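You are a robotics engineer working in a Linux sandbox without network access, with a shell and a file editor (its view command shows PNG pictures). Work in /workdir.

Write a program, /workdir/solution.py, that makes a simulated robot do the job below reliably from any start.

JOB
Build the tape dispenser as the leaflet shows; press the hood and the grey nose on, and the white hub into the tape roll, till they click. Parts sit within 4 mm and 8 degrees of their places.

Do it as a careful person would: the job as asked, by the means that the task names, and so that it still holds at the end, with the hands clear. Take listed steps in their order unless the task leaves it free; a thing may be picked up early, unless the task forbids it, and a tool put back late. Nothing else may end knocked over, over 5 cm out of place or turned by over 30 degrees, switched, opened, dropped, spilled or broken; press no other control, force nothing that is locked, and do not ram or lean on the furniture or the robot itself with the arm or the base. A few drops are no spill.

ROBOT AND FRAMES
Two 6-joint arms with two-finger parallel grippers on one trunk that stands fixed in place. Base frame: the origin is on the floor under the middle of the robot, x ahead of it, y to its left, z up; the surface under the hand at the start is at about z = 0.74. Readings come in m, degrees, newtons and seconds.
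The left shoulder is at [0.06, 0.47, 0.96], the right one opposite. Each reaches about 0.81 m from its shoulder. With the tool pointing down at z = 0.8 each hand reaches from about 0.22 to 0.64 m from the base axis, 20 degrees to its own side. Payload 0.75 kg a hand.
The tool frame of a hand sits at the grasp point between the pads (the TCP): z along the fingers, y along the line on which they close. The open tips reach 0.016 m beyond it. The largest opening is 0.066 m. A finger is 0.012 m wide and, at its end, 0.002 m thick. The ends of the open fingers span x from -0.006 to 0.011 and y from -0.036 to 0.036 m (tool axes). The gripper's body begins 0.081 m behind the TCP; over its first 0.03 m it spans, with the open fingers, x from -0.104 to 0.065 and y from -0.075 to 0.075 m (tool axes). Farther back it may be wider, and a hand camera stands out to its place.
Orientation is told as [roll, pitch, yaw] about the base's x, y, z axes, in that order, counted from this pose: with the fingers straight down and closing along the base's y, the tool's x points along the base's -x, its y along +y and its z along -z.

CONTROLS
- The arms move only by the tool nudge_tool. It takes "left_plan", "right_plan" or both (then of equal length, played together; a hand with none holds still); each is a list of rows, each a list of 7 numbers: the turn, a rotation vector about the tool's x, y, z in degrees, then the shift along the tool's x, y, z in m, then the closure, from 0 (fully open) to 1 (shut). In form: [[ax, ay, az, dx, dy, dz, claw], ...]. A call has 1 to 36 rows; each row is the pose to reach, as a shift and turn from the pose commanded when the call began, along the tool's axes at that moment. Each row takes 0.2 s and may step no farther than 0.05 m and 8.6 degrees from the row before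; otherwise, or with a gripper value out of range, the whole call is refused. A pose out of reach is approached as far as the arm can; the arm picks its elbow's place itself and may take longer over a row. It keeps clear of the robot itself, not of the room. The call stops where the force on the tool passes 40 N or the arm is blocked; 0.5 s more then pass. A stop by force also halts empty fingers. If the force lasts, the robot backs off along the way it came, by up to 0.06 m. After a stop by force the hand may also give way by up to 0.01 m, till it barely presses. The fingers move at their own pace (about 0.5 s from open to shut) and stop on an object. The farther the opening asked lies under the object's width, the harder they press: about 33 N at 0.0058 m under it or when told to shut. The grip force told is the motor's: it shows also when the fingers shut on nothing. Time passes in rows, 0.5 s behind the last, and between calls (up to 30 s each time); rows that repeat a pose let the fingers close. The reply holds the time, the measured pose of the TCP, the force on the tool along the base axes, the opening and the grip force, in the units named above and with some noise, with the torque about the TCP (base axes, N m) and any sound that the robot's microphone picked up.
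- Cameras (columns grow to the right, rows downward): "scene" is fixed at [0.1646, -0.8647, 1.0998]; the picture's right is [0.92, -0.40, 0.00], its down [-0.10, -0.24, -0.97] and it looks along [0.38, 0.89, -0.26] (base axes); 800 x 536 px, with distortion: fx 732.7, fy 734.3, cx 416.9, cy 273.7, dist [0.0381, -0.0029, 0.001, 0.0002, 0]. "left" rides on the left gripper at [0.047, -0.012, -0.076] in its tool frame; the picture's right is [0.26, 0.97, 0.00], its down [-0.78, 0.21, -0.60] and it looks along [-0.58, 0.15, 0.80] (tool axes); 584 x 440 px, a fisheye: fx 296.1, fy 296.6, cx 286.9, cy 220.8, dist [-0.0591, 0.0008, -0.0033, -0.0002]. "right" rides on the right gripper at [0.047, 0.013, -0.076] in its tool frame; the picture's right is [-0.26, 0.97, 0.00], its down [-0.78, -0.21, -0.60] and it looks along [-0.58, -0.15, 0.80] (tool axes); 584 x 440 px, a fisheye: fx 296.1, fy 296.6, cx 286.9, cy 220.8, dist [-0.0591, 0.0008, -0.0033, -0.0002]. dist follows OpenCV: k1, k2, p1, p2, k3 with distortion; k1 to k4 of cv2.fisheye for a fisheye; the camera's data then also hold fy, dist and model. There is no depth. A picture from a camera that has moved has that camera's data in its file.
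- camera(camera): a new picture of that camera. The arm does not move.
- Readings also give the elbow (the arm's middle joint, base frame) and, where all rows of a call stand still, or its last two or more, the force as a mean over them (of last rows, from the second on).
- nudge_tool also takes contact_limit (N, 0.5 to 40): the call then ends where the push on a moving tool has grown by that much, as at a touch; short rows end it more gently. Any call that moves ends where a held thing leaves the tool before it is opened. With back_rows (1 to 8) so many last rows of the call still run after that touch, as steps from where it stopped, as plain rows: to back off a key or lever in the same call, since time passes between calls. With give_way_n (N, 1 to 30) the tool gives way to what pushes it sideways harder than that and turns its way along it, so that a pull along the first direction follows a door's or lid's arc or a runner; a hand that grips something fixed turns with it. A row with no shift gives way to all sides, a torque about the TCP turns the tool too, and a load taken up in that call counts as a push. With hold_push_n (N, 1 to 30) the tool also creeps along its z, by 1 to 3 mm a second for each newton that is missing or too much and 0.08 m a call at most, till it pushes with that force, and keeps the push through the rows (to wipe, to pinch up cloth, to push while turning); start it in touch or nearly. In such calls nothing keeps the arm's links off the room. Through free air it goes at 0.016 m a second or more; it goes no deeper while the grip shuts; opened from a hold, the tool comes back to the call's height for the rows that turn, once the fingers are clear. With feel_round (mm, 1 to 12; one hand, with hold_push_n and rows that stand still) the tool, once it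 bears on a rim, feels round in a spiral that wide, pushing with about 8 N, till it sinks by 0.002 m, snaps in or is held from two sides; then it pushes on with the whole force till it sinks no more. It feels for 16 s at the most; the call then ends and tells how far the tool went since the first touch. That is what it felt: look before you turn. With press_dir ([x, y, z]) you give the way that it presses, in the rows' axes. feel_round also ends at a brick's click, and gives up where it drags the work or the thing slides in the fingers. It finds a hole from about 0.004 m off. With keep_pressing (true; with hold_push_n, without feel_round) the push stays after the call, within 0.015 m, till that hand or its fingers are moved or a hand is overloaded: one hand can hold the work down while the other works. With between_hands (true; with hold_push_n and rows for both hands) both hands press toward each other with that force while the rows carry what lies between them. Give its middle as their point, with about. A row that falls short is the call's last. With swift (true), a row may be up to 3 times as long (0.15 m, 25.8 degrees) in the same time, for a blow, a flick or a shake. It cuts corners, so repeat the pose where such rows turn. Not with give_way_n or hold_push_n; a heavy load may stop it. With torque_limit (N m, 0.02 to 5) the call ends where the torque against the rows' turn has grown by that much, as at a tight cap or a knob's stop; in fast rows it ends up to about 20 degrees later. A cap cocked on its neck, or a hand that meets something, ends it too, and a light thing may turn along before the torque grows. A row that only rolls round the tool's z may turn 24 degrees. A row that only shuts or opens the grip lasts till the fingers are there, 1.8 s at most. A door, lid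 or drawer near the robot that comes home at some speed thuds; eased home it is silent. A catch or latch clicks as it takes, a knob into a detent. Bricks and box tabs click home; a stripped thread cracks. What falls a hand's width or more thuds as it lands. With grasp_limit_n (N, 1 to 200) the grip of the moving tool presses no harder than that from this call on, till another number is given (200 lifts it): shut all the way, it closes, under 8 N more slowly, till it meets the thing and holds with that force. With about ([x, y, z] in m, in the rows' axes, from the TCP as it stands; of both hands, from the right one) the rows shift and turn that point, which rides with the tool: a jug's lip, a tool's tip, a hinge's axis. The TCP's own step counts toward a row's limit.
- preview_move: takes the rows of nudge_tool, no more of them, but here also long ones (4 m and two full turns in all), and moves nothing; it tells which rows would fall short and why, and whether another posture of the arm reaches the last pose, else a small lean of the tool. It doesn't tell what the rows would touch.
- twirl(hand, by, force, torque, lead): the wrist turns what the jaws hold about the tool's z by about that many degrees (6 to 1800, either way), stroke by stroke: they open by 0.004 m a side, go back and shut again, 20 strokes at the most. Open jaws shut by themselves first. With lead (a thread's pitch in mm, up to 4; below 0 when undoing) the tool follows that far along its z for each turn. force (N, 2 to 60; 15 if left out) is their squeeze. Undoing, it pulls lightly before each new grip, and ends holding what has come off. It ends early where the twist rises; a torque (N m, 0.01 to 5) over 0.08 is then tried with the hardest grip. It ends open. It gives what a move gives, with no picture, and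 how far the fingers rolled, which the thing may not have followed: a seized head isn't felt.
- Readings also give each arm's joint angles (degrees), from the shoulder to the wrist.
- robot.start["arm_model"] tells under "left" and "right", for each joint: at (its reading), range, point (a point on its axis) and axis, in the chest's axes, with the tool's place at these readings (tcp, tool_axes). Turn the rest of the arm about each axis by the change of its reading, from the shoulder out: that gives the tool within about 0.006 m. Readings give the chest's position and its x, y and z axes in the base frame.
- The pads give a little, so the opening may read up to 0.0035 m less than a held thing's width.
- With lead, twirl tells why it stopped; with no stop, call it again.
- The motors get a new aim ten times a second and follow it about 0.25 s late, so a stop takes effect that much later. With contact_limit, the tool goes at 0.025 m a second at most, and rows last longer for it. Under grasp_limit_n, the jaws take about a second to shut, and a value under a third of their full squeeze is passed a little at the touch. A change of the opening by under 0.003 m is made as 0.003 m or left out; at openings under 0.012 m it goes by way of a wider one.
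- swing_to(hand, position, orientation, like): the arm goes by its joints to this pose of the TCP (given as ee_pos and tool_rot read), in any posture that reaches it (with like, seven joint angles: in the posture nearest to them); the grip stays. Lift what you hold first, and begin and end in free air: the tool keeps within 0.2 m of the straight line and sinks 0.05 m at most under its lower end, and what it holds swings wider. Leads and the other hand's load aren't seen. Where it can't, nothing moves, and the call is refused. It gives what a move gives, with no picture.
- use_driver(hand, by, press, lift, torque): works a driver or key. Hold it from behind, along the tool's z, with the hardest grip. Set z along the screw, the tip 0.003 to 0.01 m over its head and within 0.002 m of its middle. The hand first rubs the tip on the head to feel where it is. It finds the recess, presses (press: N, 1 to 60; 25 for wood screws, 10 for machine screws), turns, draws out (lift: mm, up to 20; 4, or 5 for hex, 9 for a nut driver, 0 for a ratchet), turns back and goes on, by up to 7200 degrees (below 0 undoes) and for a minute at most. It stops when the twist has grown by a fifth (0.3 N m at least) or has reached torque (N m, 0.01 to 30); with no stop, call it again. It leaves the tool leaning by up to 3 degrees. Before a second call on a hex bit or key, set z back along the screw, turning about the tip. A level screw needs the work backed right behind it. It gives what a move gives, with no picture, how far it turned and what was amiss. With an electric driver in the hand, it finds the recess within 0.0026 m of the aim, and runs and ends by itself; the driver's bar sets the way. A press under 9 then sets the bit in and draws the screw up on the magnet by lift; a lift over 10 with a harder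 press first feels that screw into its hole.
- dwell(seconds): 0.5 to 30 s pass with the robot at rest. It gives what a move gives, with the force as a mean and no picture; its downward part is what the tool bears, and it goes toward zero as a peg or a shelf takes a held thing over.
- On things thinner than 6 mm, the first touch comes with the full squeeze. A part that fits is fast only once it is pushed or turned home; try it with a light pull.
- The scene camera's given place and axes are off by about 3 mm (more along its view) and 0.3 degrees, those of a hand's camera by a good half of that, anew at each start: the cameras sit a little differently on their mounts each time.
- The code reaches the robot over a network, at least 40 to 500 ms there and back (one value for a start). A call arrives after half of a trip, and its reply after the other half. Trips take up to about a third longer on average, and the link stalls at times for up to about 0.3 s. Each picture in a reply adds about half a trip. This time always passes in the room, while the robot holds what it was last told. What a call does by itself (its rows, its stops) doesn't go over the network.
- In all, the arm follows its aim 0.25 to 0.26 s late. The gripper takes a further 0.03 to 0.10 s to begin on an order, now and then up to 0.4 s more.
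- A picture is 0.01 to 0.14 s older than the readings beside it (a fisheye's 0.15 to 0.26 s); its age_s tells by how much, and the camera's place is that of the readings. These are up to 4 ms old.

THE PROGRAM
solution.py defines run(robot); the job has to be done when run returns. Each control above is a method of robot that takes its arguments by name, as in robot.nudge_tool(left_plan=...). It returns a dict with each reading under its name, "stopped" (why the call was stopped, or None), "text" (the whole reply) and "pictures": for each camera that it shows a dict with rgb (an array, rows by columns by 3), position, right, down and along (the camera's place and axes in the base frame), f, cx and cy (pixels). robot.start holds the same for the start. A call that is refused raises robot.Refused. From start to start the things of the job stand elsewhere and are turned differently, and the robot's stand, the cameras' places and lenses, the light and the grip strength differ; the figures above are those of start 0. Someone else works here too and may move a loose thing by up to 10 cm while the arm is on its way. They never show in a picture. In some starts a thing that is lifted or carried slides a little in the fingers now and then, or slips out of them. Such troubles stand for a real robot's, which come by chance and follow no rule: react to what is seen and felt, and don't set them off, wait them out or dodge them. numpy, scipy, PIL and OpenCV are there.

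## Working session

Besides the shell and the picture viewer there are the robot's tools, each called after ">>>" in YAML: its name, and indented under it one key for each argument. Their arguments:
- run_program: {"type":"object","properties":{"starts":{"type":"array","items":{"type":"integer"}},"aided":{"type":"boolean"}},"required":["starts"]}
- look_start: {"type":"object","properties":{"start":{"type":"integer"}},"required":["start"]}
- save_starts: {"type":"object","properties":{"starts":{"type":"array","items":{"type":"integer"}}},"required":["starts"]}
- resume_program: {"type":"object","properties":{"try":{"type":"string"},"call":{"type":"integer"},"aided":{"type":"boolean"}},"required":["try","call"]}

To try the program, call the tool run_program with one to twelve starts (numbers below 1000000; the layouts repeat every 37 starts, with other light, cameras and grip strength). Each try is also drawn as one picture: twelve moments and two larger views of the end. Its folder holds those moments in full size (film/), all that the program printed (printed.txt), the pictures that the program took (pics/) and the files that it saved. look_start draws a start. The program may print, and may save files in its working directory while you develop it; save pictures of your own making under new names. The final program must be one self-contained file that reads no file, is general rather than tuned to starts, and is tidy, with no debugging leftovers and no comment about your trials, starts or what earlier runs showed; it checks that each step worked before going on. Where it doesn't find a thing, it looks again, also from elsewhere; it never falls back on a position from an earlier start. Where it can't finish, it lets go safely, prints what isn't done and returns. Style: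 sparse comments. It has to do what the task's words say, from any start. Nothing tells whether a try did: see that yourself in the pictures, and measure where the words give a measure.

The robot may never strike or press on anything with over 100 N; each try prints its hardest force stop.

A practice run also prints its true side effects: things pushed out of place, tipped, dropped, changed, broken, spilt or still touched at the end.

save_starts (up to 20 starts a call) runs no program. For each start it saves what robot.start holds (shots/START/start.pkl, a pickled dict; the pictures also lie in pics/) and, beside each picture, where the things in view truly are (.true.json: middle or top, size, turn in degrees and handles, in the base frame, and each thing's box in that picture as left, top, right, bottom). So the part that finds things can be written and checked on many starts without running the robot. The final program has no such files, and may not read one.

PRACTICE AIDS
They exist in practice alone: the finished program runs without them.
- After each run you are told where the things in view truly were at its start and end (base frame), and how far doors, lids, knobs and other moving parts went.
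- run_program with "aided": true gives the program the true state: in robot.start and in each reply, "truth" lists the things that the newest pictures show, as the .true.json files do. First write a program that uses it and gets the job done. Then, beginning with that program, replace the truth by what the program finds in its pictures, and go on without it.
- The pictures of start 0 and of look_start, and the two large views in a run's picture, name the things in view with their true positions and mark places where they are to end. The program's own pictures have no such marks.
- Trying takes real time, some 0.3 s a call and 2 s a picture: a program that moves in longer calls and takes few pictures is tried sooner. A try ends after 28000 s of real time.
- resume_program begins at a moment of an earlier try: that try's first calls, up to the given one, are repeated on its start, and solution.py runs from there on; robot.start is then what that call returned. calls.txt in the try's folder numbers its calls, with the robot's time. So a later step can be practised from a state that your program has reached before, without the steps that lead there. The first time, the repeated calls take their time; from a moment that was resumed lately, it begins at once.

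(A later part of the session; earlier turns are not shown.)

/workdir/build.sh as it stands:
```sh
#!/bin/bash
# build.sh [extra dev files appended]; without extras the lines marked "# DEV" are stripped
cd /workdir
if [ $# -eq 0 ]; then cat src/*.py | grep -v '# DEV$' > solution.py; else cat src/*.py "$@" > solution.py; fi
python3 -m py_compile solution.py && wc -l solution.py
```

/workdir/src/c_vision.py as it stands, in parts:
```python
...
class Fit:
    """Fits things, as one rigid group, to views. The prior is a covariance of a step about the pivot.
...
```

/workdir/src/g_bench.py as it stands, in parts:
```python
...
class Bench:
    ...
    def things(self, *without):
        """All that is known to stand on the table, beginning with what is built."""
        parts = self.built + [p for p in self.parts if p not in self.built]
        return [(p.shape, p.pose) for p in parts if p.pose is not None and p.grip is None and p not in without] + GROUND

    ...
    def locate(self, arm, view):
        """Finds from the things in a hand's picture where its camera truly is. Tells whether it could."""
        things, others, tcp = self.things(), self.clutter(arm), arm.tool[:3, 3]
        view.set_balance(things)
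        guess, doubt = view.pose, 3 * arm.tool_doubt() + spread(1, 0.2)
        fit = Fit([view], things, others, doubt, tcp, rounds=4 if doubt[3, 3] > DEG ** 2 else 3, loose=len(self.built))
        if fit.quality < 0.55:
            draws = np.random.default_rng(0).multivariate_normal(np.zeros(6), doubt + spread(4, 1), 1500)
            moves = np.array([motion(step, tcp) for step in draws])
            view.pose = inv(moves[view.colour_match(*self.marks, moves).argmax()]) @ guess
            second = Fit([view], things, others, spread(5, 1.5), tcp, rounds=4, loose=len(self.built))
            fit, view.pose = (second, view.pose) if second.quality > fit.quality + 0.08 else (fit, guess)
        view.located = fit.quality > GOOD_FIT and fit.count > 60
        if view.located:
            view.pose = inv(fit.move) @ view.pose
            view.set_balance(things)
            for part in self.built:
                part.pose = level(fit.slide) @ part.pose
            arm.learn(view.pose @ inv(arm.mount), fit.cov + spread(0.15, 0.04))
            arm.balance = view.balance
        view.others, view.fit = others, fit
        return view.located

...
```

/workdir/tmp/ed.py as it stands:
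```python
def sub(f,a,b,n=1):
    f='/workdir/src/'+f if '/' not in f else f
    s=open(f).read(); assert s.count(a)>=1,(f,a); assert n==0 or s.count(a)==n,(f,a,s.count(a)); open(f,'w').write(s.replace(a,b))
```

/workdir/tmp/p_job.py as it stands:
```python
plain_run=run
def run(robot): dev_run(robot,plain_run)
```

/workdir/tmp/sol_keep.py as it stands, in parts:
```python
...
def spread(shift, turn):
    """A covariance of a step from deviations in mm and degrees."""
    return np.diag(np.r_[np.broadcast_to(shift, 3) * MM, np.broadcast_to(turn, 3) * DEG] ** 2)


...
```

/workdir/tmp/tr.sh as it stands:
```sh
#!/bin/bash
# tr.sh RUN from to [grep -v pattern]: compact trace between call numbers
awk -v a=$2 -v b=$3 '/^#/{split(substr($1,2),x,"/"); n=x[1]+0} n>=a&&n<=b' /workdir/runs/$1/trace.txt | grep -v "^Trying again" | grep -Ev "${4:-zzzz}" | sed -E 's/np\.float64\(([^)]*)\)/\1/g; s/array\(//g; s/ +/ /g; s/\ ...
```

```bash
cd /workdir/tmp; python3 - <<'EOF'
from ed import sub
sub('g_bench.py','''            second = Fit([view], things, others, spread(5, 1.5), tcp, rounds=4, loose=len(self.built))
''','''            certain = self.things(*(p for p in self.parts if not p.sure))
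            second = Fit([view], certain, others, spread(5, 1.5), tcp, rounds=4, loose=len(self.built))
''')
EOF
cat ../src/c_vision.py | sed -n 146,330p
```

```text
def cast(origin, rays, things):
    """Depth, normal, paint and index of what each ray meets first among (shape, pose) pairs."""
    depth, normal = np.full(len(rays), 9.0), np.zeros((len(rays), 3))
    paint, which = np.full(len(rays), ANY), np.full(len(rays), -1)
    for index, (shape, T) in enumerate(things):
        R = T[:3, :3]
        o, d = (origin - T[:3, 3]) @ R, rays @ R
        to = shape.centres - o
        tangent2 = (to * to).sum(1) - shape.radii ** 2
        near = d @ to.T >= np.where(tangent2 > 0, np.sqrt(np.abs(tangent2)), -9)
        for k in np.flatnonzero(near.any(0)):
            rows = np.flatnonzero(near[:, k])
            t, n = shape.solids[k].cast(o, d[rows])
            nearer = t < depth[rows]
            rows = rows[nearer]
            depth[rows], normal[rows] = t[nearer], n[nearer] @ R.T
            paint[rows], which[rows] = shape.solids[k].paint, index
    return depth, normal, paint, which


def painted_points(things, direction, low, high, each=40):
    """Some points of each paint that the things show to rays along the direction, within a box."""
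    rng = np.random.default_rng(0)
    origin = (np.array(low) + high) / 2 * MM - 5 * np.array(direction)
    rays = unit(rng.uniform(low, high, (20000, 3)) * MM - origin)
    depth, _, paint, _ = cast(origin, rays, things)
    rows = np.concatenate([np.flatnonzero(paint == p)[:each] for p in np.unique(paint[paint > HIDDEN])])
    return origin + rays[rows] * depth[rows, None], paint[rows]


def flat_poses(xs, ys, yaws, z):
    """A grid of poses, from ranges in mm and degrees."""
    turns = np.array([pose(R=rot(Z * a * DEG)) for a in np.arange(*yaws)])
    places = np.array([(x, y, z) for x in np.arange(*xs) for y in np.arange(*ys)]) * MM
    poses = np.tile(turns, (len(places), 1, 1, 1))
    poses[..., :3, 3] = places[:, None]
    return poses.reshape(-1, 4, 4)


class Contour:
    """The points of the things' edges that a view should show."""

    def __init__(self, view, things, others=(), step=4.0):
        eye = view.pose[:3, 3]
        rows = np.vstack([np.c_[apply(T, s.edges[:, :3]), (s.edges[:, 3:12].reshape(-1, 3) @ T[:3, :3].T).reshape(-1, 9),
                                s.edges[:, 12], np.full(len(s.edges), k)] for k, (s, T) in enumerate(things)])
        sight = rows[:, :3] - eye
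        front1, front2 = ((rows[:, k:k + 3] * sight).sum(1) < 0 for k in (6, 9))
        crease = (rows[:, 6:9] * rows[:, 9:12]).sum(1) < 0.9
        rows = rows[(front1 != front2) | (front1 & crease)]
        uv = view.pixels(rows[:, :3])
        run = view.pixels(rows[:, :3] + rows[:, 3:6]) - uv
        length = np.linalg.norm(run, axis=1) * view.covers(uv)
        keep = np.diff(np.floor(np.cumsum(length) / step), prepend=0) > 0
        rows, uv, along = rows[keep], uv[keep], unit(run[keep])
        across = np.c_[-along[:, 1], along[:, 0]]
        self.count = 0
        if not len(rows):
            return
        P = rows[:, :3]
        beside = uv + np.array([-2.0, -0.3, 0.3, 2.0])[:, None, None] * across
        rays, met = view.rays(beside), view.meets(beside, [*things, *others])
        depth, normal, paint, which = (m.reshape((4, len(P)) + m.shape[1:]) for m in met)
        off = ((eye + rays.reshape(4, -1, 3) * depth[..., None] - P) * normal).sum(2)

        def same(a, b):
            return (paint[a] == paint[b]) & ((which[a] < 0) | (((normal[a] * normal[b]).sum(1) > 0.9) & (np.abs(off[a] - off[b]) < 0.8 * MM)))

        distance = np.linalg.norm(P - eye, axis=1)
        own = (which[1:3] == rows[:, 13]) & (np.abs(off[1:3]) < 0.3 * MM)
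        free = own | (depth[1:3] > distance - 1.5 * MM)
        keep = own.any(0) & free.all(0) & ~same(1, 2) & (paint != HIDDEN).all(0)
        clean = same(0, 1) & same(2, 3)

        # A bevelled edge shows a little inside the sharp one.
        n1, n2, bevel = rows[:, 6:9], rows[:, 9:12], rows[:, 12:13]
        mid = unit(n1 + n2)
        grazing = unit(np.cross(rows[:, 3:6], P - eye))
        grazing *= np.sign((grazing * mid).sum(1))[:, None]
        outline = ~own.all(0) | (((n1 * (P - eye)).sum(1) < 0) != ((n2 * (P - eye)).sum(1) < 0))
        P = P + bevel * (np.where(outline[:, None], grazing, mid) - mid / (mid * n1).sum(1, keepdims=True))
        blur = np.where(outline, 0.1, 0.6) * bevel[:, 0] * view.focal[0] / distance

        self.count = int(keep.sum())
        self.points, self.along, self.across = P[keep], along[keep], across[keep]
        self.uv = view.pixels(self.points)
        self.paints = np.c_[np.where(clean, paint[1], paint[0]), np.where(clean, paint[2], paint[3])][keep]
        self.noise = np.hypot(np.where(clean, 0.4, 1.0), blur)[keep]
        self.owner = rows[keep, 13].astype(int)
        self.outline = outline[keep]
        self.view = view

    def jacobian(self, pivot):
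        """Pixels across the edge for each part of a step of the things."""
        g = np.stack([((self.view.pixels(self.points + 1e-5 * a) - self.uv) * self.across).sum(1) / 1e-5 for a in (X, Y, Z)], 1)
        return np.c_[g, np.cross(self.points - pivot, g)]

    def find(self, reach):
        """Looks across each edge: offsets and merits of the likely matches."""
        s = np.arange(-reach - 3, reach + 4.0)
        lines = self.uv[:, None] + s[:, None] * self.across[:, None]
        colour = sum(self.view.sample(lines + t * self.along[:, None]) for t in (-1.2, 0, 1.2)) / 3
        slope = np.linalg.norm(colour[:, 2:] - colour[:, :-2], axis=2)
        a, b, c = slope[:, 1:-3], slope[:, 2:-2], slope[:, 3:-1]
        offset = s[3:-3] + np.clip(0.5 * (a - c) / np.minimum(a - 2 * b + c, -1e-6), -0.5, 0.5)
        contrast = b / (colour[:, 3:-3].mean(2) * 0.06 + 5)
        merit = np.where((b >= a) & (b > c) & self.view.covers(lines[:, 3:-3]), contrast ** 2 / (1 + contrast ** 2), 0)
        tint = tints(colour) - self.view.balance
        merit *= looks_like(tint[:, :-6], self.paints[:, :1]) * looks_like(tint[:, 6:], self.paints[:, 1:])
        return offset, merit


def tints(rgb):
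    """Log brightness, blue against red, green against both."""
    r, g, b = np.moveaxis(np.log(rgb + 8), -1, 0)
    return np.stack([(r + g + b) / 3, b - r, g - (r + b) / 2], -1)


def looks_like(tint, paint):
    beyond = np.maximum(np.maximum(TINTS[paint, 0] - tint, tint - TINTS[paint, 1]), 0) / TINT_DOUBT
    return 1 / (1 + (beyond ** 2).sum(-1))


def match(offset, merit, J, noise, cov, prior_step, rng):
    """The step that lays the edges on their matches, its covariance, and each edge's support."""
    reach = offset.shape[1] // 2
    blur = max(1.0, reach / 6)
    starts = [np.zeros(len(cov))]
    if reach > 4:
        table = cv2.GaussianBlur(merit.astype(np.float32), (2 * int(3 * blur) + 1, 1), blur) * blur * 2.5
        table = np.pad(np.log1p(np.minimum(table, 1) * 3), ((0, 0), (1, 1)))
        some = rng.permutation(len(J))[:250]
        root = np.linalg.cholesky(cov)
        draws = rng.normal(size=(1500, len(cov))) * rng.uniform(0.3, 1.3, (1500, 1))
        steps = prior_step + draws @ root.T
        columns = np.clip(np.rint(steps @ J[some].T).astype(int) + reach + 1, 0, 2 * reach + 2)
        starts += list(steps[np.argsort(-table[some, columns].sum(1))[:5]])
    best = np.argsort(-merit, axis=1)[:, :5]
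    offset, merit = np.take_along_axis(offset, best, 1), np.take_along_axis(merit, best, 1)
    known = np.linalg.inv(cov)
    results = []
    for step in starts:
        for width in np.r_[np.geomspace(1.5 * blur, 0.4, 9), 0.3, 0.3]:
            variance = noise ** 2 + width ** 2
            residual = offset - (J @ step)[:, None]
            like = merit * np.exp(-0.5 * residual ** 2 / variance[:, None])
            share = like / (like.sum(1, keepdims=True) + 0.15)
            info = (J * (0.25 * share.sum(1) / variance)[:, None]).T @ J + known
            step = step + np.linalg.solve(info, J.T @ (0.25 * (share * residual).sum(1) / variance) + known @ (prior_step - step))
        score = 0.25 * np.log1p(like.sum(1) / 0.15).sum() - 0.5 * (step - prior_step) @ known @ (step - prior_step)
        results.append((score, step, np.linalg.inv(info), like.max(1)))
    return max(results, key=lambda r: r[0])[1:]


class Fit:
    """Fits things, as one rigid group, to views. The prior is a covariance of a step about the pivot.
    So many of the first things as are loose may also slide together against the rest."""

    def __init__(self, views, things, others, cov, pivot, step=4.0, rounds=3, loose=0):
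        self.move, self.slide, self.cov, self.quality, self.count = HERE, HERE, cov, 0.0, 0
        rng = np.random.default_rng(0)
        prior = block_diag(cov, PLAY) if loose else cov
        for turn in range(rounds):
            moved = [(shape, self.move @ (self.slide if k < loose else HERE) @ T) for k, (shape, T) in enumerate(things)]
            contours = [c for c in (Contour(v, moved, others, step) for v in views) if c.count]
            if sum(c.count for c in contours) < 8:
                self.quality, self.count = 0.0, 0
                return
            centre = apply(self.move, pivot)
            J, home = np.vstack([c.jacobian(centre) for c in contours]), difference(HERE, self.move, centre)
            if loose:
                J = np.c_[J, np.vstack([c.jacobian(self.move[:3, 3]) * (c.owner < loose)[:, None] for c in contours])]
                home = np.r_[home, difference(HERE, self.slide, np.zeros(3))]
            doubt = np.sqrt(np.percentile(((J @ prior) * J).sum(1), 80))
            reach = int(np.clip(2.5 * doubt / 2.5 ** turn + 3, 4, 30)) if turn < rounds - 1 else 4
            offset, merit = (np.vstack(part) for part in zip(*(c.find(reach) for c in contours)))
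            change, left, support = match(offset, merit, J, np.concatenate([c.noise for c in contours]), prior, home, rng)
            self.move, self.cov = motion(change[:6], centre) @ self.move, left[:6, :6]
            if loose:
                self.slide = motion(change[6:], np.zeros(3)) @ self.slide
            self.count, self.quality = len(J), float(support.mean())
```

```bash
cd /workdir && cp -r src versions/v8 && ./build.sh tmp/rec.py tmp/p_job.py
```

```text
2326 solution.py
```

>>> run_program:
  starts: [222,223,224,225,226,227,228,229,230,231,232,233]

```text
start 222: the program ran to its end; ended at 774 s after 353 calls; force stops 0; side effects: none; picture: runs/025_start222/film.png
truly, at the start (base frame, m): side plate middle [0.536, 0.15, 0.792], turned -90.0 degrees; iron weight middle [0.644, -0.369, 0.767], turned -148.0 degrees; side plate middle [0.584, 0.15, 0.792], turned -90.0 degrees; iron weight middle [0.644, -0.014, 0.767], turned 92.0 degrees; guide roller middle [0.43, -0.136, 0.76], turned -90.0 degrees; tape hub middle [0.435, 0.0, 0.778], turned -90.0 degrees; weight hood middle [0.53, -0.366, 0.77], turned 180.0 degrees; grey tape nose middle [0.378, -0.308, 0.757], turned -19.0 degrees; new tape roll middle [0.435, 0.14, 0.779], turned -90.0 degrees; dispenser work board middle [0.51, -0.07, 0.758], turned -90.0 degrees; dispenser base middle [0.55, -0.07, 0.76], turned -90.0 degrees
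truly, at the end (base frame, m): side plate middle [0.531, -0.027, 0.796], turned -90.0 degrees; side plate middle [0.569, -0.027, 0.796], turned -90.0 degrees; guide roller middle [0.552, -0.107, 0.805], turned -90.0 degrees; tape hub middle [0.551, -0.027, 0.824], turned 90.0 degrees; weight hood middle [0.551, -0.123, 0.792], turned -90.0 degrees; grey tape nose middle [0.551, -0.141, 0.81], turned -90.0 degrees; new tape roll middle [0.551, -0.027, 0.824], turned 90.0 degrees
The tape dispenser is built.

start 223: the program ran to its end; ended at 788 s after 347 calls; force stops 2, the hardest at 40 N; side effects: none; picture: runs/025_start223/film.png
truly, at the start (base frame, m): side plate middle [0.486, 0.3, 0.792], turned -90.0 degrees; iron weight middle [0.576, 0.018, 0.767], turned -178.0 degrees; side plate middle [0.534, 0.3, 0.792], turned -90.0 degrees; iron weight middle [0.618, -0.135, 0.763], turned 75.0 degrees; guide roller middle [0.38, 0.015, 0.76], turned -90.0 degrees; tape hub middle [0.385, 0.15, 0.778], turned -90.0 degrees; weight hood middle [0.429, -0.184, 0.77], turned 60.0 degrees; grey tape nose middle [0.507, -0.276, 0.748], turned 10.0 degrees; new tape roll middle [0.385, 0.29, 0.779], turned -90.0 degrees; dispenser work board middle [0.46, 0.08, 0.758], turned -90.0 degrees; dispenser base middle [0.5, 0.08, 0.76], turned -90.0 degrees
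truly, at the end (base frame, m): side plate middle [0.482, 0.121, 0.796], turned -90.0 degrees; side plate middle [0.521, 0.121, 0.796], turned -90.0 degrees; guide roller middle [0.501, 0.042, 0.805], turned -90.0 degrees; tape hub middle [0.501, 0.122, 0.824], turned 90.0 degrees; weight hood middle [0.501, 0.026, 0.792], turned -90.0 degrees; grey tape nose middle [0.501, 0.008, 0.81], turned -90.0 degrees; new tape roll middle [0.501, 0.122, 0.824], turned 90.0 degrees; black plastic sleeve middle [0.625, -0.417, 0.761], turned -90.0 degrees; bright steel tab middle [0.625, -0.381, 0.764], turned -90.0 degrees
Trying again, as the left arm was stopped on its way.
Trying again, as the left arm was stopped on its way.
The tape dispenser is built.

start 224: the program ran to its end; ended at 619 s after 345 calls; force stops 0; side effects: none; picture: runs/025_start224/film.png
truly, at the start (base frame, m): side plate middle [0.536, 0.15, 0.792], turned -90.0 degrees; iron weight middle [0.607, -0.406, 0.758], turned 102.0 degrees; side plate middle [0.584, 0.15, 0.792], turned -90.0 degrees; iron weight middle [0.621, -0.21, 0.767], turned -35.0 degrees; guide roller middle [0.43, -0.135, 0.76], turned -90.0 degrees; tape hub middle [0.435, 0.0, 0.778], turned -90.0 degrees; weight hood middle [0.499, -0.311, 0.77], turned 168.0 degrees; grey tape nose middle [0.374, -0.131, 0.757], turned 0.0 degrees; new tape roll middle [0.435, 0.14, 0.779], turned -90.0 degrees; dispenser work board middle [0.51, -0.07, 0.758], turned -90.0 degrees; dispenser base middle [0.55, -0.07, 0.76], turned -90.0 degrees
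truly, at the end (base frame, m): side plate middle [0.532, -0.027, 0.796], turned -90.0 degrees; side plate middle [0.57, -0.027, 0.796], turned -90.0 degrees; guide roller middle [0.548, -0.107, 0.805], turned -90.0 degrees; tape hub middle [0.55, -0.026, 0.824], turned 90.0 degrees; weight hood middle [0.55, -0.123, 0.792], turned -90.0 degrees; grey tape nose middle [0.55, -0.141, 0.81], turned -90.0 degrees; new tape roll middle [0.55, -0.026, 0.824], turned 90.0 degrees
The tape dispenser is built.

start 225: the program ran to its end; ended at 734 s after 357 calls; force stops 0; side effects: none; picture: runs/025_start225/film.png
truly, at the start (base frame, m): side plate middle [0.486, 0.25, 0.792], turned -90.0 degrees; iron weight middle [0.633, -0.265, 0.752], turned -31.0 degrees; side plate middle [0.534, 0.25, 0.792], turned -90.0 degrees; iron weight middle [0.623, -0.176, 0.758], turned -158.0 degrees; guide roller middle [0.38, -0.035, 0.76], turned -90.0 degrees; tape hub middle [0.385, 0.1, 0.778], turned -90.0 degrees; weight hood middle [0.366, -0.18, 0.77], turned 120.0 degrees; grey tape nose middle [0.297, 0.087, 0.748], turned -130.0 degrees; new tape roll middle [0.385, 0.24, 0.779], turned -90.0 degrees; dispenser work board middle [0.46, 0.03, 0.758], turned -90.0 degrees; dispenser base middle [0.5, 0.03, 0.76], turned -90.0 degrees
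truly, at the end (base frame, m): side plate middle [0.482, 0.072, 0.796], turned -90.0 degrees; side plate middle [0.52, 0.072, 0.796], turned -90.0 degrees; guide roller middle [0.499, -0.008, 0.805], turned -89.0 degrees; tape hub middle [0.501, 0.072, 0.824], turned 90.0 degrees; weight hood middle [0.501, -0.024, 0.792], turned -90.0 degrees; grey tape nose middle [0.501, -0.042, 0.81], turned -89.0 degrees; new tape roll middle [0.501, 0.072, 0.824], turned 90.0 degrees; bright steel tab middle [0.625, -0.431, 0.764], turned -90.0 degrees; black plastic sleeve middle [0.625, -0.467, 0.761], turned -90.0 degrees
The tape dispenser is built.

start 226: the program ran to its end; ended at 761 s after 376 calls; force stops 0; side effects: none; picture: runs/025_start226/film.png
truly, at the start (base frame, m): side plate middle [0.436, 0.3, 0.792], turned -90.0 degrees; iron weight middle [0.53, 0.199, 0.767], turned 50.0 degrees; side plate middle [0.484, 0.3, 0.792], turned -90.0 degrees; iron weight middle [0.536, -0.015, 0.767], turned 29.0 degrees; guide roller middle [0.33, 0.015, 0.76], turned -90.0 degrees; tape hub middle [0.335, 0.15, 0.778], turned -90.0 degrees; weight hood middle [0.37, -0.102, 0.77], turned -107.0 degrees; grey tape nose middle [0.446, -0.277, 0.748], turned 119.0 degrees; new tape roll middle [0.335, 0.29, 0.779], turned -90.0 degrees; dispenser base middle [0.45, 0.08, 0.76], turned -90.0 degrees; dispenser work board middle [0.41, 0.08, 0.758], turned -90.0 degrees; tape dispenser leaflet middle [0.733, 0.134, 0.873], turned -92.0 degrees
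truly, at the end (base frame, m): side plate middle [0.431, 0.123, 0.796], turned -90.0 degrees; side plate middle [0.469, 0.123, 0.796], turned -90.0 degrees; guide roller middle [0.452, 0.043, 0.805], turned -90.0 degrees; tape hub middle [0.449, 0.123, 0.824], turned 90.0 degrees; weight hood middle [0.45, 0.026, 0.792], turned -91.0 degrees; grey tape nose middle [0.449, 0.008, 0.81], turned -91.0 degrees; new tape roll middle [0.449, 0.123, 0.824], turned 90.0 degrees; blue pack middle [0.58, -0.62, 0.755], turned -90.0 degrees
Trying again, as the weight is not where it was.
Trying again, as the left arm was stopped on its way.
The hub with the roll has fallen.
The tape dispenser is built.

start 227: the program ran to its end; ended at 689 s after 362 calls; force stops 0; side effects: none; picture: runs/025_start227/film.png
truly, at the start (base frame, m): side plate middle [0.486, 0.2, 0.792], turned -90.0 degrees; iron weight middle [0.572, -0.043, 0.767], turned 152.0 degrees; side plate middle [0.534, 0.2, 0.792], turned -90.0 degrees; iron weight middle [0.616, -0.209, 0.758], turned -179.0 degrees; guide roller middle [0.38, -0.085, 0.76], turned -90.0 degrees; tape hub middle [0.385, 0.05, 0.778], turned -90.0 degrees; weight hood middle [0.459, -0.205, 0.77], turned 96.0 degrees; grey tape nose middle [0.308, -0.253, 0.753], turned -179.0 degrees; new tape roll middle [0.385, 0.19, 0.779], turned -90.0 degrees; dispenser work board middle [0.46, -0.02, 0.758], turned -90.0 degrees; dispenser base middle [0.5, -0.02, 0.76], turned -90.0 degrees
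truly, at the end (base frame, m): side plate middle [0.481, 0.021, 0.796], turned -90.0 degrees; side plate middle [0.518, 0.021, 0.796], turned -90.0 degrees; guide roller middle [0.499, -0.059, 0.805], turned -90.0 degrees; tape hub middle [0.499, 0.021, 0.824], turned 90.0 degrees; weight hood middle [0.499, -0.075, 0.792], turned -90.0 degrees; grey tape nose middle [0.499, -0.093, 0.81], turned -90.0 degrees; new tape roll middle [0.499, 0.021, 0.824], turned 90.0 degrees; bright steel tab middle [0.625, -0.481, 0.764], turned -90.0 degrees; black plastic sleeve middle [0.625, -0.517, 0.761], turned -90.0 degrees; rusty reject tab middle [0.625, -0.553, 0.764], turned -90.0 degrees; bright steel tab middle [0.625, -0.589, 0.764], turned -90.0 degrees
The tape dispenser is built.

start 228: the program ran to its end; ended at 833 s after 392 calls; force stops 0; side effects: none; picture: runs/025_start228/film.png
truly, at the start (base frame, m): side plate middle [0.486, 0.25, 0.792], turned -90.0 degrees; iron weight middle [0.621, -0.067, 0.763], turned 66.0 degrees; side plate middle [0.534, 0.25, 0.792], turned -90.0 degrees; iron weight middle [0.625, -0.135, 0.758], turned 14.0 degrees; guide roller middle [0.38, -0.035, 0.76], turned -90.0 degrees; tape hub middle [0.385, 0.1, 0.778], turned -90.0 degrees; weight hood middle [0.31, -0.189, 0.768], turned 146.0 degrees; grey tape nose middle [0.479, -0.177, 0.757], turned 25.0 degrees; new tape roll middle [0.385, 0.24, 0.779], turned -90.0 degrees; dispenser work board middle [0.46, 0.03, 0.758], turned -90.0 degrees; dispenser base middle [0.5, 0.03, 0.76], turned -90.0 degrees
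truly, at the end (base frame, m): side plate middle [0.483, 0.07, 0.796], turned -90.0 degrees; side plate middle [0.52, 0.07, 0.796], turned -90.0 degrees; guide roller middle [0.503, -0.009, 0.805], turned -89.0 degrees; tape hub middle [0.5, 0.071, 0.824], turned 90.0 degrees; weight hood middle [0.502, -0.025, 0.792], turned -90.0 degrees; grey tape nose middle [0.502, -0.043, 0.81], turned -90.0 degrees; new tape roll middle [0.5, 0.071, 0.824], turned 90.0 degrees; black plastic sleeve middle [0.625, -0.467, 0.761], turned -90.0 degrees
The tape dispenser is built.

start 229: the program ran to its end; ended at 825 s after 386 calls; force stops 1, the hardest at 40 N; side effects: none; picture: runs/025_start229/film.png
truly, at the start (base frame, m): side plate middle [0.486, 0.25, 0.792], turned -90.0 degrees; iron weight middle [0.592, -0.036, 0.767], turned 47.0 degrees; side plate middle [0.534, 0.25, 0.792], turned -90.0 degrees; iron weight middle [0.548, -0.27, 0.767], turned -21.0 degrees; guide roller middle [0.38, -0.035, 0.76], turned -90.0 degrees; tape hub middle [0.385, 0.1, 0.778], turned -90.0 degrees; weight hood middle [0.361, -0.183, 0.77], turned 95.0 degrees; grey tape nose middle [0.382, 0.017, 0.757], turned 128.0 degrees; new tape roll middle [0.385, 0.24, 0.779], turned -90.0 degrees; dispenser work board middle [0.46, 0.03, 0.758], turned -90.0 degrees; dispenser base middle [0.5, 0.03, 0.76], turned -90.0 degrees
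truly, at the end (base frame, m): side plate middle [0.483, 0.074, 0.796], turned -90.0 degrees; side plate middle [0.521, 0.074, 0.796], turned -90.0 degrees; guide roller middle [0.501, -0.007, 0.805], turned -91.0 degrees; tape hub middle [0.503, 0.073, 0.824], turned 90.0 degrees; weight hood middle [0.503, -0.022, 0.792], turned -90.0 degrees; grey tape nose middle [0.502, -0.041, 0.81], turned -90.0 degrees; new tape roll middle [0.503, 0.073, 0.824], turned 90.0 degrees; black plastic sleeve middle [0.625, -0.467, 0.761], turned -90.0 degrees
Trying again, as the fingers missed the hub with the roll.
The tape dispenser is built.

start 230: the program ran to its end; ended at 772 s after 374 calls; force stops 0; side effects: none; picture: runs/025_start230/film.png
truly, at the start (base frame, m): side plate middle [0.486, 0.2, 0.792], turned -90.0 degrees; iron weight middle [0.619, -0.162, 0.763], turned -105.0 degrees; side plate middle [0.534, 0.2, 0.792], turned -90.0 degrees; iron weight middle [0.598, -0.057, 0.767], turned 66.0 degrees; guide roller middle [0.38, -0.086, 0.76], turned -90.0 degrees; tape hub middle [0.385, 0.05, 0.778], turned -90.0 degrees; weight hood middle [0.303, -0.116, 0.767], turned -43.0 degrees; grey tape nose middle [0.358, -0.258, 0.757], turned 35.0 degrees; new tape roll middle [0.385, 0.19, 0.779], turned -90.0 degrees; dispenser work board middle [0.46, -0.02, 0.758], turned -90.0 degrees; dispenser base middle [0.5, -0.02, 0.76], turned -90.0 degrees
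truly, at the end (base frame, m): side plate middle [0.482, 0.021, 0.796], turned -90.0 degrees; side plate middle [0.52, 0.021, 0.796], turned -90.0 degrees; guide roller middle [0.5, -0.059, 0.805], turned -90.0 degrees; tape hub middle [0.501, 0.021, 0.824], turned 90.0 degrees; weight hood middle [0.501, -0.075, 0.792], turned -91.0 degrees; grey tape nose middle [0.501, -0.093, 0.81], turned -91.0 degrees; new tape roll middle [0.501, 0.021, 0.824], turned 90.0 degrees; bright steel tab middle [0.625, -0.481, 0.764], turned -90.0 degrees; black plastic sleeve middle [0.625, -0.517, 0.761], turned -90.0 degrees; rusty reject tab middle [0.625, -0.553, 0.764], turned -90.0 degrees
Trying again, as the nose does not go in.
The tape dispenser is built.

start 231: the program ran to its end; ended at 634 s after 353 calls; force stops 0; side effects: none; picture: runs/025_start231/film.png
truly, at the start (base frame, m): side plate middle [0.536, 0.2, 0.792], turned -90.0 degrees; iron weight middle [0.631, -0.228, 0.767], turned -31.0 degrees; side plate middle [0.584, 0.2, 0.792], turned -90.0 degrees; iron weight middle [0.644, -0.296, 0.767], turned -19.0 degrees; guide roller middle [0.43, -0.085, 0.76], turned -90.0 degrees; tape hub middle [0.435, 0.05, 0.778], turned -90.0 degrees; weight hood middle [0.5, -0.262, 0.77], turned 99.0 degrees; grey tape nose middle [0.401, -0.177, 0.757], turned -33.0 degrees; new tape roll middle [0.435, 0.19, 0.779], turned -90.0 degrees; dispenser work board middle [0.51, -0.02, 0.758], turned -90.0 degrees; dispenser base middle [0.55, -0.02, 0.76], turned -90.0 degrees
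truly, at the end (base frame, m): side plate middle [0.531, 0.024, 0.796], turned -90.0 degrees; side plate middle [0.571, 0.024, 0.796], turned -90.0 degrees; guide roller middle [0.549, -0.056, 0.805], turned -90.0 degrees; tape hub middle [0.552, 0.023, 0.824], turned -90.0 degrees; weight hood middle [0.55, -0.073, 0.792], turned -90.0 degrees; grey tape nose middle [0.55, -0.091, 0.81], turned -90.0 degrees; new tape roll middle [0.552, 0.023, 0.824], turned -90.0 degrees
Trying again, as the fingers missed the hub.
The tape dispenser is built.

start 232: the program ran to its end; ended at 3026 s after 2073 calls; force stops 0; side effects: td nose is still touched; picture: runs/025_start232/film.png
truly, at the start (base frame, m): side plate middle [0.436, 0.2, 0.792], turned -90.0 degrees; iron weight middle [0.545, -0.088, 0.767], turned 64.0 degrees; side plate middle [0.484, 0.2, 0.792], turned -90.0 degrees; iron weight middle [0.503, -0.158, 0.767], turned 136.0 degrees; guide roller middle [0.33, -0.085, 0.76], turned -90.0 degrees; tape hub middle [0.335, 0.05, 0.778], turned -90.0 degrees; weight hood middle [0.322, -0.161, 0.77], turned 4.0 degrees; grey tape nose middle [0.463, -0.396, 0.748], turned -75.0 degrees; new tape roll middle [0.335, 0.19, 0.779], turned -90.0 degrees; dispenser work board middle [0.41, -0.02, 0.758], turned -90.0 degrees; dispenser base middle [0.45, -0.02, 0.76], turned -90.0 degrees
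truly, at the end (base frame, m): side plate middle [0.432, 0.025, 0.796], turned -90.0 degrees; side plate middle [0.469, 0.025, 0.796], turned -90.0 degrees; guide roller middle [0.449, -0.055, 0.805], turned -92.0 degrees; tape hub middle [0.33, -0.279, 0.796], turned -59.0 degrees; weight hood middle [0.451, -0.072, 0.792], turned -92.0 degrees; grey tape nose middle [0.267, -0.444, 1.015], turned -91.0 degrees; new tape roll middle [0.33, -0.279, 0.796], turned 121.0 degrees; bright steel tab middle [0.575, -0.481, 0.764], turned -90.0 degrees; black plastic sleeve middle [0.575, -0.517, 0.761], turned -90.0 degrees; rusty reject tab middle [0.575, -0.553, 0.764], turned -90.0 degrees; bright steel tab middle [0.575, -0.589, 0.764], turned -90.0 degrees; black plastic sleeve middle [0.625, -0.499, 0.761], turned -90.0 degrees; bright steel tab middle [0.625, -0.535, 0.764], turned -90.0 degrees; black plastic sleeve middle [0.625, -0.571, 0.761], turned -90.0 degrees
line 2290, in run
    job.build()
    ~~~~~~~~~^^
  File "solution.py", line 2282, in build
    self.install(parts, seats)
    ~~~~~~~~~~~~^^^^^^^^^^^^^^
  File "solution.py", line 2258, in install
    raise Failure(f"the {waiting[0].name} could not be fitted")
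<run_path>.Failure: the hub with the roll could not be fitted
Stopping, as the hub with the roll could not be fitted.
Not done: fitting the hub with the roll.

start 233: the program ran to its end; ended at 645 s after 356 calls; force stops 0; side effects: none; picture: runs/025_start233/film.png
truly, at the start (base frame, m): side plate middle [0.486, 0.25, 0.792], turned -90.0 degrees; iron weight middle [0.519, -0.32, 0.752], turned 150.0 degrees; side plate middle [0.534, 0.25, 0.792], turned -90.0 degrees; iron weight middle [0.597, -0.055, 0.767], turned 18.0 degrees; guide roller middle [0.38, -0.035, 0.76], turned -90.0 degrees; tape hub middle [0.385, 0.1, 0.778], turned -90.0 degrees; weight hood middle [0.373, -0.263, 0.77], turned 77.0 degrees; grey tape nose middle [0.29, 0.064, 0.748], turned -8.0 degrees; new tape roll middle [0.385, 0.24, 0.779], turned -90.0 degrees; dispenser base middle [0.5, 0.03, 0.76], turned -90.0 degrees; dispenser work board middle [0.46, 0.03, 0.758], turned -90.0 degrees; tape dispenser leaflet middle [0.751, 0.079, 0.873], turned -96.0 degrees
truly, at the end (base frame, m): side plate middle [0.48, 0.073, 0.796], turned -89.0 degrees; side plate middle [0.519, 0.073, 0.796], turned -90.0 degrees; guide roller middle [0.499, -0.007, 0.805], turned -89.0 degrees; tape hub middle [0.501, 0.072, 0.824], turned 90.0 degrees; weight hood middle [0.5, -0.023, 0.792], turned -90.0 degrees; grey tape nose middle [0.5, -0.041, 0.81], turned -90.0 degrees; new tape roll middle [0.501, 0.072, 0.824], turned 88.0 degrees; black plastic sleeve middle [0.625, -0.467, 0.761], turned -90.0 degrees
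The tape dispenser is built.
```

```bash
cd /workdir && grep -n "TROUBLE\|fallen\|route\|seated" runs/025_start232/trace.txt | sed -E 's/np\.float64\(([^)]*)\)/\1/g; s/ +/ /g; s/\/p[0-9]+//; s/^[0-9]+://' | cut -c1-140 | awk '{k=$0; sub(/^#[^ ]+ /,"",k); if(k!=p) print; p=k}' | head -70
```

```text
#26 weight route 1.1 0 [('right', 40, False, 'seat', 20)]
#43 weight route 0.7 1 [('right', 40, False, 'seat', 21)]
#56 seated [ 0.18 0.69 -0.17 -0.05 -0.1 0.16] False
#72 weight route 0.6 0 [('right', 40, False, 'seat', 10)]
#81 weight route 0.5 1 [('right', 40, False, 'seat', 10)]
#92 seated [-0.33 -0.13 -0.15 0.34 -0.42 -0.41] False
#98 hood route 0.9 0 [('right', 48, False, 'seat', 10)]
#109 hood route 0.8 1 [('right', 48, False, 'seat', 10)]
#125 seated [-0.3 0.34 0.37 0.15 0.81 -0.82] True
#133 nose route 6.1 0 [('right', 25, False, 'seat', 70)]
#145 nose route 4.2 1 [('right', 25, False, 'seat', 70)]
#182 TROUBLE the nose does not go in
#187 nose route 3.5 1 [('right', 25, False, 'seat', 70)]
#219 TROUBLE the nose does not go in
#224 nose route 3.4 1 [('right', 25, False, 'seat', 70)]
#252 TROUBLE the nose does not go in
#257 nose route 3.4 1 [('right', 25, False, 'seat', 70)]
#287 TROUBLE the nose does not go in
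#292 nose route 3.3 1 [('right', 25, False, 'seat', 70)]
#321 TROUBLE the nose does not go in
#326 nose route 3.4 1 [('right', 25, False, 'seat', 70)]
#348 TROUBLE the nose does not go in
#353 nose route 3.5 1 [('right', 25, False, 'seat', 71)]
#384 TROUBLE the nose does not go in
#389 nose route 3.5 1 [('right', 25, False, 'seat', 71)]
#427 TROUBLE the nose does not go in
#432 nose route 3.5 1 [('right', 25, False, 'seat', 71)]
#458 TROUBLE the nose does not go in
#463 nose route 3.5 1 [('right', 25, False, 'seat', 71)]
#497 TROUBLE the nose does not go in
#502 nose route 3.4 1 [('right', 25, False, 'seat', 71)]
#538 TROUBLE the nose does not go in
#543 nose route 3.5 1 [('right', 25, False, 'seat', 72)]
#573 TROUBLE the nose does not go in
#578 nose route 3.5 1 [('right', 25, False, 'seat', 71)]
#600 TROUBLE the nose does not go in
#605 nose route 3.5 1 [('right', 25, False, 'seat', 71)]
#635 TROUBLE the nose does not go in
#640 nose route 3.5 1 [('right', 25, False, 'seat', 71)]
#664 TROUBLE the nose does not go in
#669 nose route 3.3 1 [('right', 25, False, 'seat', 69)]
#704 TROUBLE the nose does not go in
#709 nose route 3.4 1 [('right', 25, False, 'seat', 71)]
#737 TROUBLE the nose does not go in
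#742 nose route 3.5 1 [('right', 25, False, 'seat', 72)]
#778 TROUBLE the nose does not go in
#783 nose route 3.5 1 [('right', 25, False, 'seat', 71)]
#811 TROUBLE the nose does not go in
#816 nose route 3.3 1 [('right', 25, False, 'seat', 69)]
#840 TROUBLE the nose does not go in
#845 nose route 3.3 1 [('right', 25, False, 'seat', 68)]
#882 TROUBLE the nose does not go in
#887 nose route 3.3 1 [('right', 25, False, 'seat', 68)]
#917 TROUBLE the nose does not go in
#922 nose route 3.3 1 [('right', 25, False, 'seat', 67)]
#944 TROUBLE the nose does not go in
#949 nose route 3.3 1 [('right', 25, False, 'seat', 67)]
#978 TROUBLE the nose does not go in
#983 nose route 3.3 1 [('right', 25, False, 'seat', 67)]
#1013 TROUBLE the nose does not go in
#1018 nose route 3.3 1 [('right', 25, False, 'seat', 67)]
#1054 seated [-0.99 -0.19 0.86 0.25 0. 0.29] True
#1054 roller route 2.6 0 [('right', 14, False, 'seat', 10)]
#1068 roller route 1.1 1 [('right', 14, False, 'seat', 10)]
#1103 TROUBLE the roller does not go in
#1105 roller route 1.2 1 [('right', 14, False, 'seat', 10)]
#1131 TROUBLE the roller does not go in
#1133 roller route 1.3 1 [('right', 14, False, 'seat', 10)]
#1165 TROUBLE the roller does not go in
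#1167 roller route 1.1 1 [('right', 14, False, 'seat', 4)]
```

View /workdir/runs/025_start232/film.png

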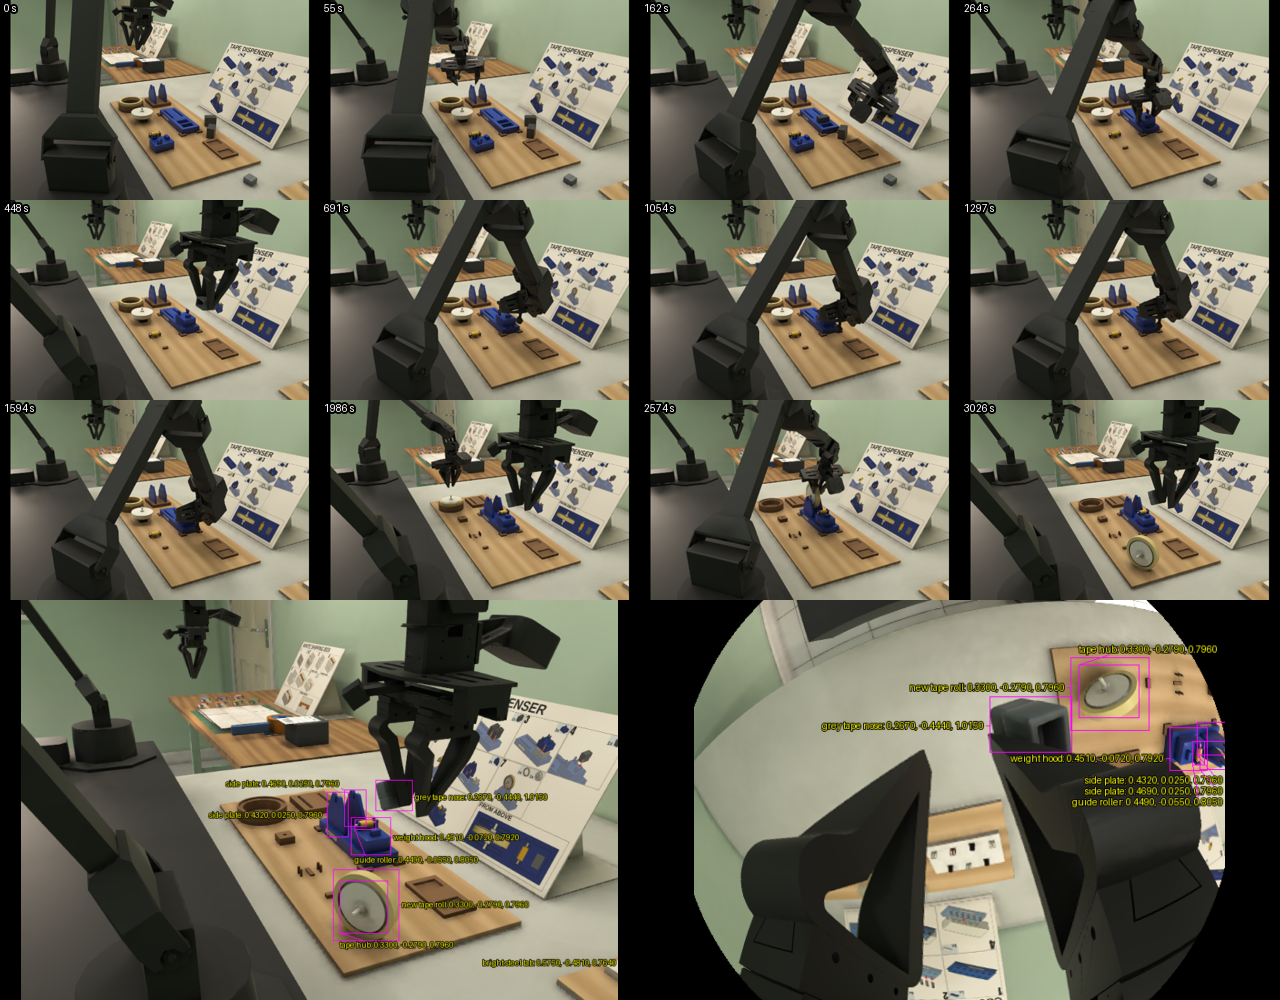

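```bash
cd /workdir && tmp/tr.sh 025_start232 133 187 | uniq | cut -c1-135; echo ...; tmp/tr.sh 025_start232 1030 1068 | uniq | cut -c1-135
```

```text
#133 inspect nose 2 (1.62, 0.47, 0.74, 263, [ 0.01, -0.02, -0. , 0.01, -0.01, -0.63]))
#133 nose route 6.1 0 [('right', 25, False, 'seat', 70)]
#138 confirm 0.77 70 [ 0.04 0.03 0.66 0.02 0.08 -0.01] loc 0.78
#141 at grasp [ 0.31 -1.32 1.26 0.24 0.31 0.35]
#143 grip 0.72 82 [ 0.83 -0.04 -0.15 0.03 0.16 -0.16] loc 0.62 gap 0.0243
#145 grip 0.83 82 [-0.04 -0.01 0.12 -0. 0.04 0.01] loc 0.81 gap 0.0243
#145 nose route 4.2 1 [('right', 25, False, 'seat', 70)]
#150 grip 0.81 65 [-0.06 0.01 -0.12 -0. 0.01 0.03] loc 0.66 gap 0.0243
#152 grip 0.77 68 [ 0.04 -0.01 0. -0. 0. -0.02] loc 0.59 gap 0.0243
#152 hover [-1.98 -1.55 14.51 -0.31 0.15 -0.03] foot [2.01 1.62] servo [-2.18 -1.11 0.1 ]
#154 grip 0.79 68 [-0. 0.02 -0.01 -0.01 -0. 0.03] loc 0.61 gap 0.0243
#154 hover [-1.43 1.25 14.92 -0.21 0.17 -0.29] foot [1.51 1.27] servo [-0.65 0.37 -0.24]
#156 grip 0.77 69 [-0.01 0.01 -0. -0.01 0. 0.03] loc 0.62 gap 0.0243
#156 hover [ 0.28 -1.19 14.95 -0.11 0.08 -0.11] foot [0.28 1.24] servo [ 0.84 -1.73 -0.04]
#158 grip 0.8 69 [-0.01 -0.04 -0. 0. 0. -0.02] loc 0.59 gap 0.0243
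#158 hover [-1.05 0.24 13.85 -0.04 -0.15 -0.16] foot [1.04 0.27] servo [-0.75 -0.46 -1.15]
#159 sunk [ 2.13 2.35 12.51 0.74 -0.45 0.16] [-13.62 -6.36 11.9 ] 
#160 sunk [ 3.35 2.26 12.74 1.16 -0.14 -0.42] [ 3.7 0.99 10.5 ] 
#161 sunk [ 3.68 1.53 11.5 2.22 -0.45 -1.55] [ 0.58 1.26 13.26] 
#164 grip 0.62 83 [ 0.04 -0.03 -0.09 -0.32 1.53 1.14] loc 0.61 gap 0.0244
#166 grip 0.69 82 [-0.25 -0.03 0.1 -0.02 0.09 0.09] loc 0.62 gap 0.0244
#166 hover [-0.26 1.21 15.74 0.21 0.05 -0.02] foot [0.28 1.26] servo [-0.08 0.13 0.07]
#168 grip 0.72 73 SLID [-0.01 0.2 -1.63 -0.79 -1.67 0.21] loc 0.61 gap 0.0244
#168 hover [-0.65 1.29 15.28 1.47 0.27 0.6 ] foot [0.8 1.74] servo [-0.09 2.06 -0.11]
#170 grip 0.81 71 SLID [-0.46 -0.22 1.28 0.27 3.04 0.1 ] loc 0.62 gap 0.0244
#170 hover [-0.13 1.58 15.39 -2.95 0.16 -0.33] foot [0.22 1.02] servo [ 0.07 -0.57 0.42]
#171 sunk [ 1.92 1.66 11.72 0.58 -0.41 0.01] [-8.12 -4.87 9.8 ] 
#172 sunk [ 2.13 1.71 11.72 0.76 -0.6 -0.17] [ 1.6 -0.61 12.3 ] 
#173 sunk [ 1.39 4.36 7.27 2.11 -0.79 -1.34] [ 0.81 0.28 13.55] 
#176 grip 0.7 76 SLID [ 1.47 0.37 -3.77 -0.22 -0.74 -1.16] loc 0.46 gap 0.0244
#178 grip 0.46 106 [-0.21 -0.03 0.11 -0.02 -0.02 0.03] loc 0.44 gap 0.0244
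#178 hover [ 0.17 0.41 15.58 0.09 -0.18 0.01] foot [0.21 0.43] servo [ 0.15 -0.12 0.36]
#179 sunk [ 0.09 0.07 6.69 0.01 -0.04 0.04] [-11.32 -7.36 7.4 ] 
#180 sunk [ 1.18 0.93 6.25 0.66 -0.36 -0.04] [-10.23 -7.97 12. ] 
#182 grip 0.73 82 [-0.03 -0.02 -0.36 -0.27 -1.85 0.4 ] loc 0.58 gap 0.0244
#182 TROUBLE the nose does not go in
#184 grip 0.73 82 [-0.1 0.09 0.06 -0.46 -0.25 -0.11] loc 0.59 gap 0.0244
#186 grip 0.75 82 [-0.02 0.01 -0.07 -0.14 -0.19 0.03] loc 0.6 gap 0.0244
#187 nose route 3.5 1 [('right', 25, False, 'seat', 70)]
...
#1030 grip 0.68 64 [-0. 0.01 0.01 -0. -0. -0. ] loc 0.55 gap 0.0243
#1030 hover [ 0.67 1.29 15.24 -0.05 -0.34 0.09] foot [0.75 1.29] servo [0.81 0.65 0.17]
#1032 grip 0.68 65 [-0.02 -0.02 0.05 -0.02 -0. 0. ] loc 0.55 gap 0.0243
#1032 hover [ 0.71 0.75 16.7 0. 0.21 0.26] foot [0.71 0.81] servo [ 0.5 -0.22 1.49]
#1033 sunk [-1.12 -1.27 6.38 0.2 0.05 0.08] [4.51 2.69 5.1 ] 
#1034 sunk [ 0.89 -0.12 5.52 0.38 -0.17 0.01] [-15.84 -12.55 13.7 ] 
#1036 grip 0.7 69 [-1.07 0.07 -0.04 -0.72 0.32 0.96] loc 0.56 gap 0.0244
#1038 grip 0.67 80 [ 0.07 -0. -0.06 -0.04 -0.01 0.08] loc 0.51 gap 0.0244
#1038 hover [-1.92 0.64 17.45 -0.06 -0.36 -0.29] foot [1.89 0.69] servo [-0.68 -0.03 0.9 ]
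#1040 grip 0.64 78 [ 0.07 0.01 -0.1 -0.04 -0.01 0.06] loc 0.5 gap 0.0244
#1040 hover [-1.13 0.32 14.58 -0.24 0.1 -0.31] foot [1.2 0.33] servo [-0.52 0.2 -0.2 ]
#1042 grip 0.67 78 [ 0.02 0.04 -0.04 -0.03 -0. 0.05] loc 0.55 gap 0.0244
#1042 hover [ 0.79 -0.2 15.41 0.05 -0.06 -0.4 ] foot [0.86 0.27] servo [ 0.78 -0.59 0.48]
#1043 sunk [ 0.64 1.43 8.51 0.47 0.04 -0.04] [-10.72 -6.06 9.9 ] 
#1044 sunk [ 0.78 1.39 7.58 0.54 -0.38 -0.09] [7.31 1.88 8. ] 
#1045 sunk [-0.28 3.62 0.3 1.01 0.51 -1.33] [ 1.9 -1.58 13.21] 
#1046 press 3.5 [-1.6 -0.99 5.3 ] [ 4.67 -70.57 68.67] 
#1047 press 7.0 [-3.81 -4.49 8.5 ] [ 4.92 -70.66 68.35] 
#1048 press 10.5 [-0.91 -2.3 13.2 ] [ 4.95 -70.52 67.93] 
#1049 press 14.0 [ 3.5 1.29 13.3 ] [ 5.17 -69.72 66.86] 
#1050 press 17.5 [ 6.31 4.48 16.8 ] [ 4.83 -68.99 65.72] snap
#1054 confirm 0.3 133 [-2.94 -0.46 0.86 0.25 0. 0. ] loc 0.55
#1054 seated [-0.99 -0.19 0.86 0.25 0. 0.29] True
#1054 roller route 2.6 0 [('right', 14, False, 'seat', 10)]
#1057 confirm 0.67 93 [ 0. -0.11 -0.51 0. 0.19 -0.49] loc 0.6
#1060 at grasp [-1.8 -1.24 1.24 -0.17 -0.03 -0.36]
#1064 at grasp [-1.86 -0.74 0.39 -0.01 0.16 -0.41]
#1066 grip 0.45 104 SLID [ 0.26 0.05 -1.55 -0.26 2.38 -0.04] loc 0.49 gap 0.0126
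#1068 grip 0.55 94 SLID [-0.98 -0.27 1.91 -0.44 -5.11 -0.08] loc 0.58 gap 0.0126
#1068 roller route 1.1 1 [('right', 14, False, 'seat', 10)]
```

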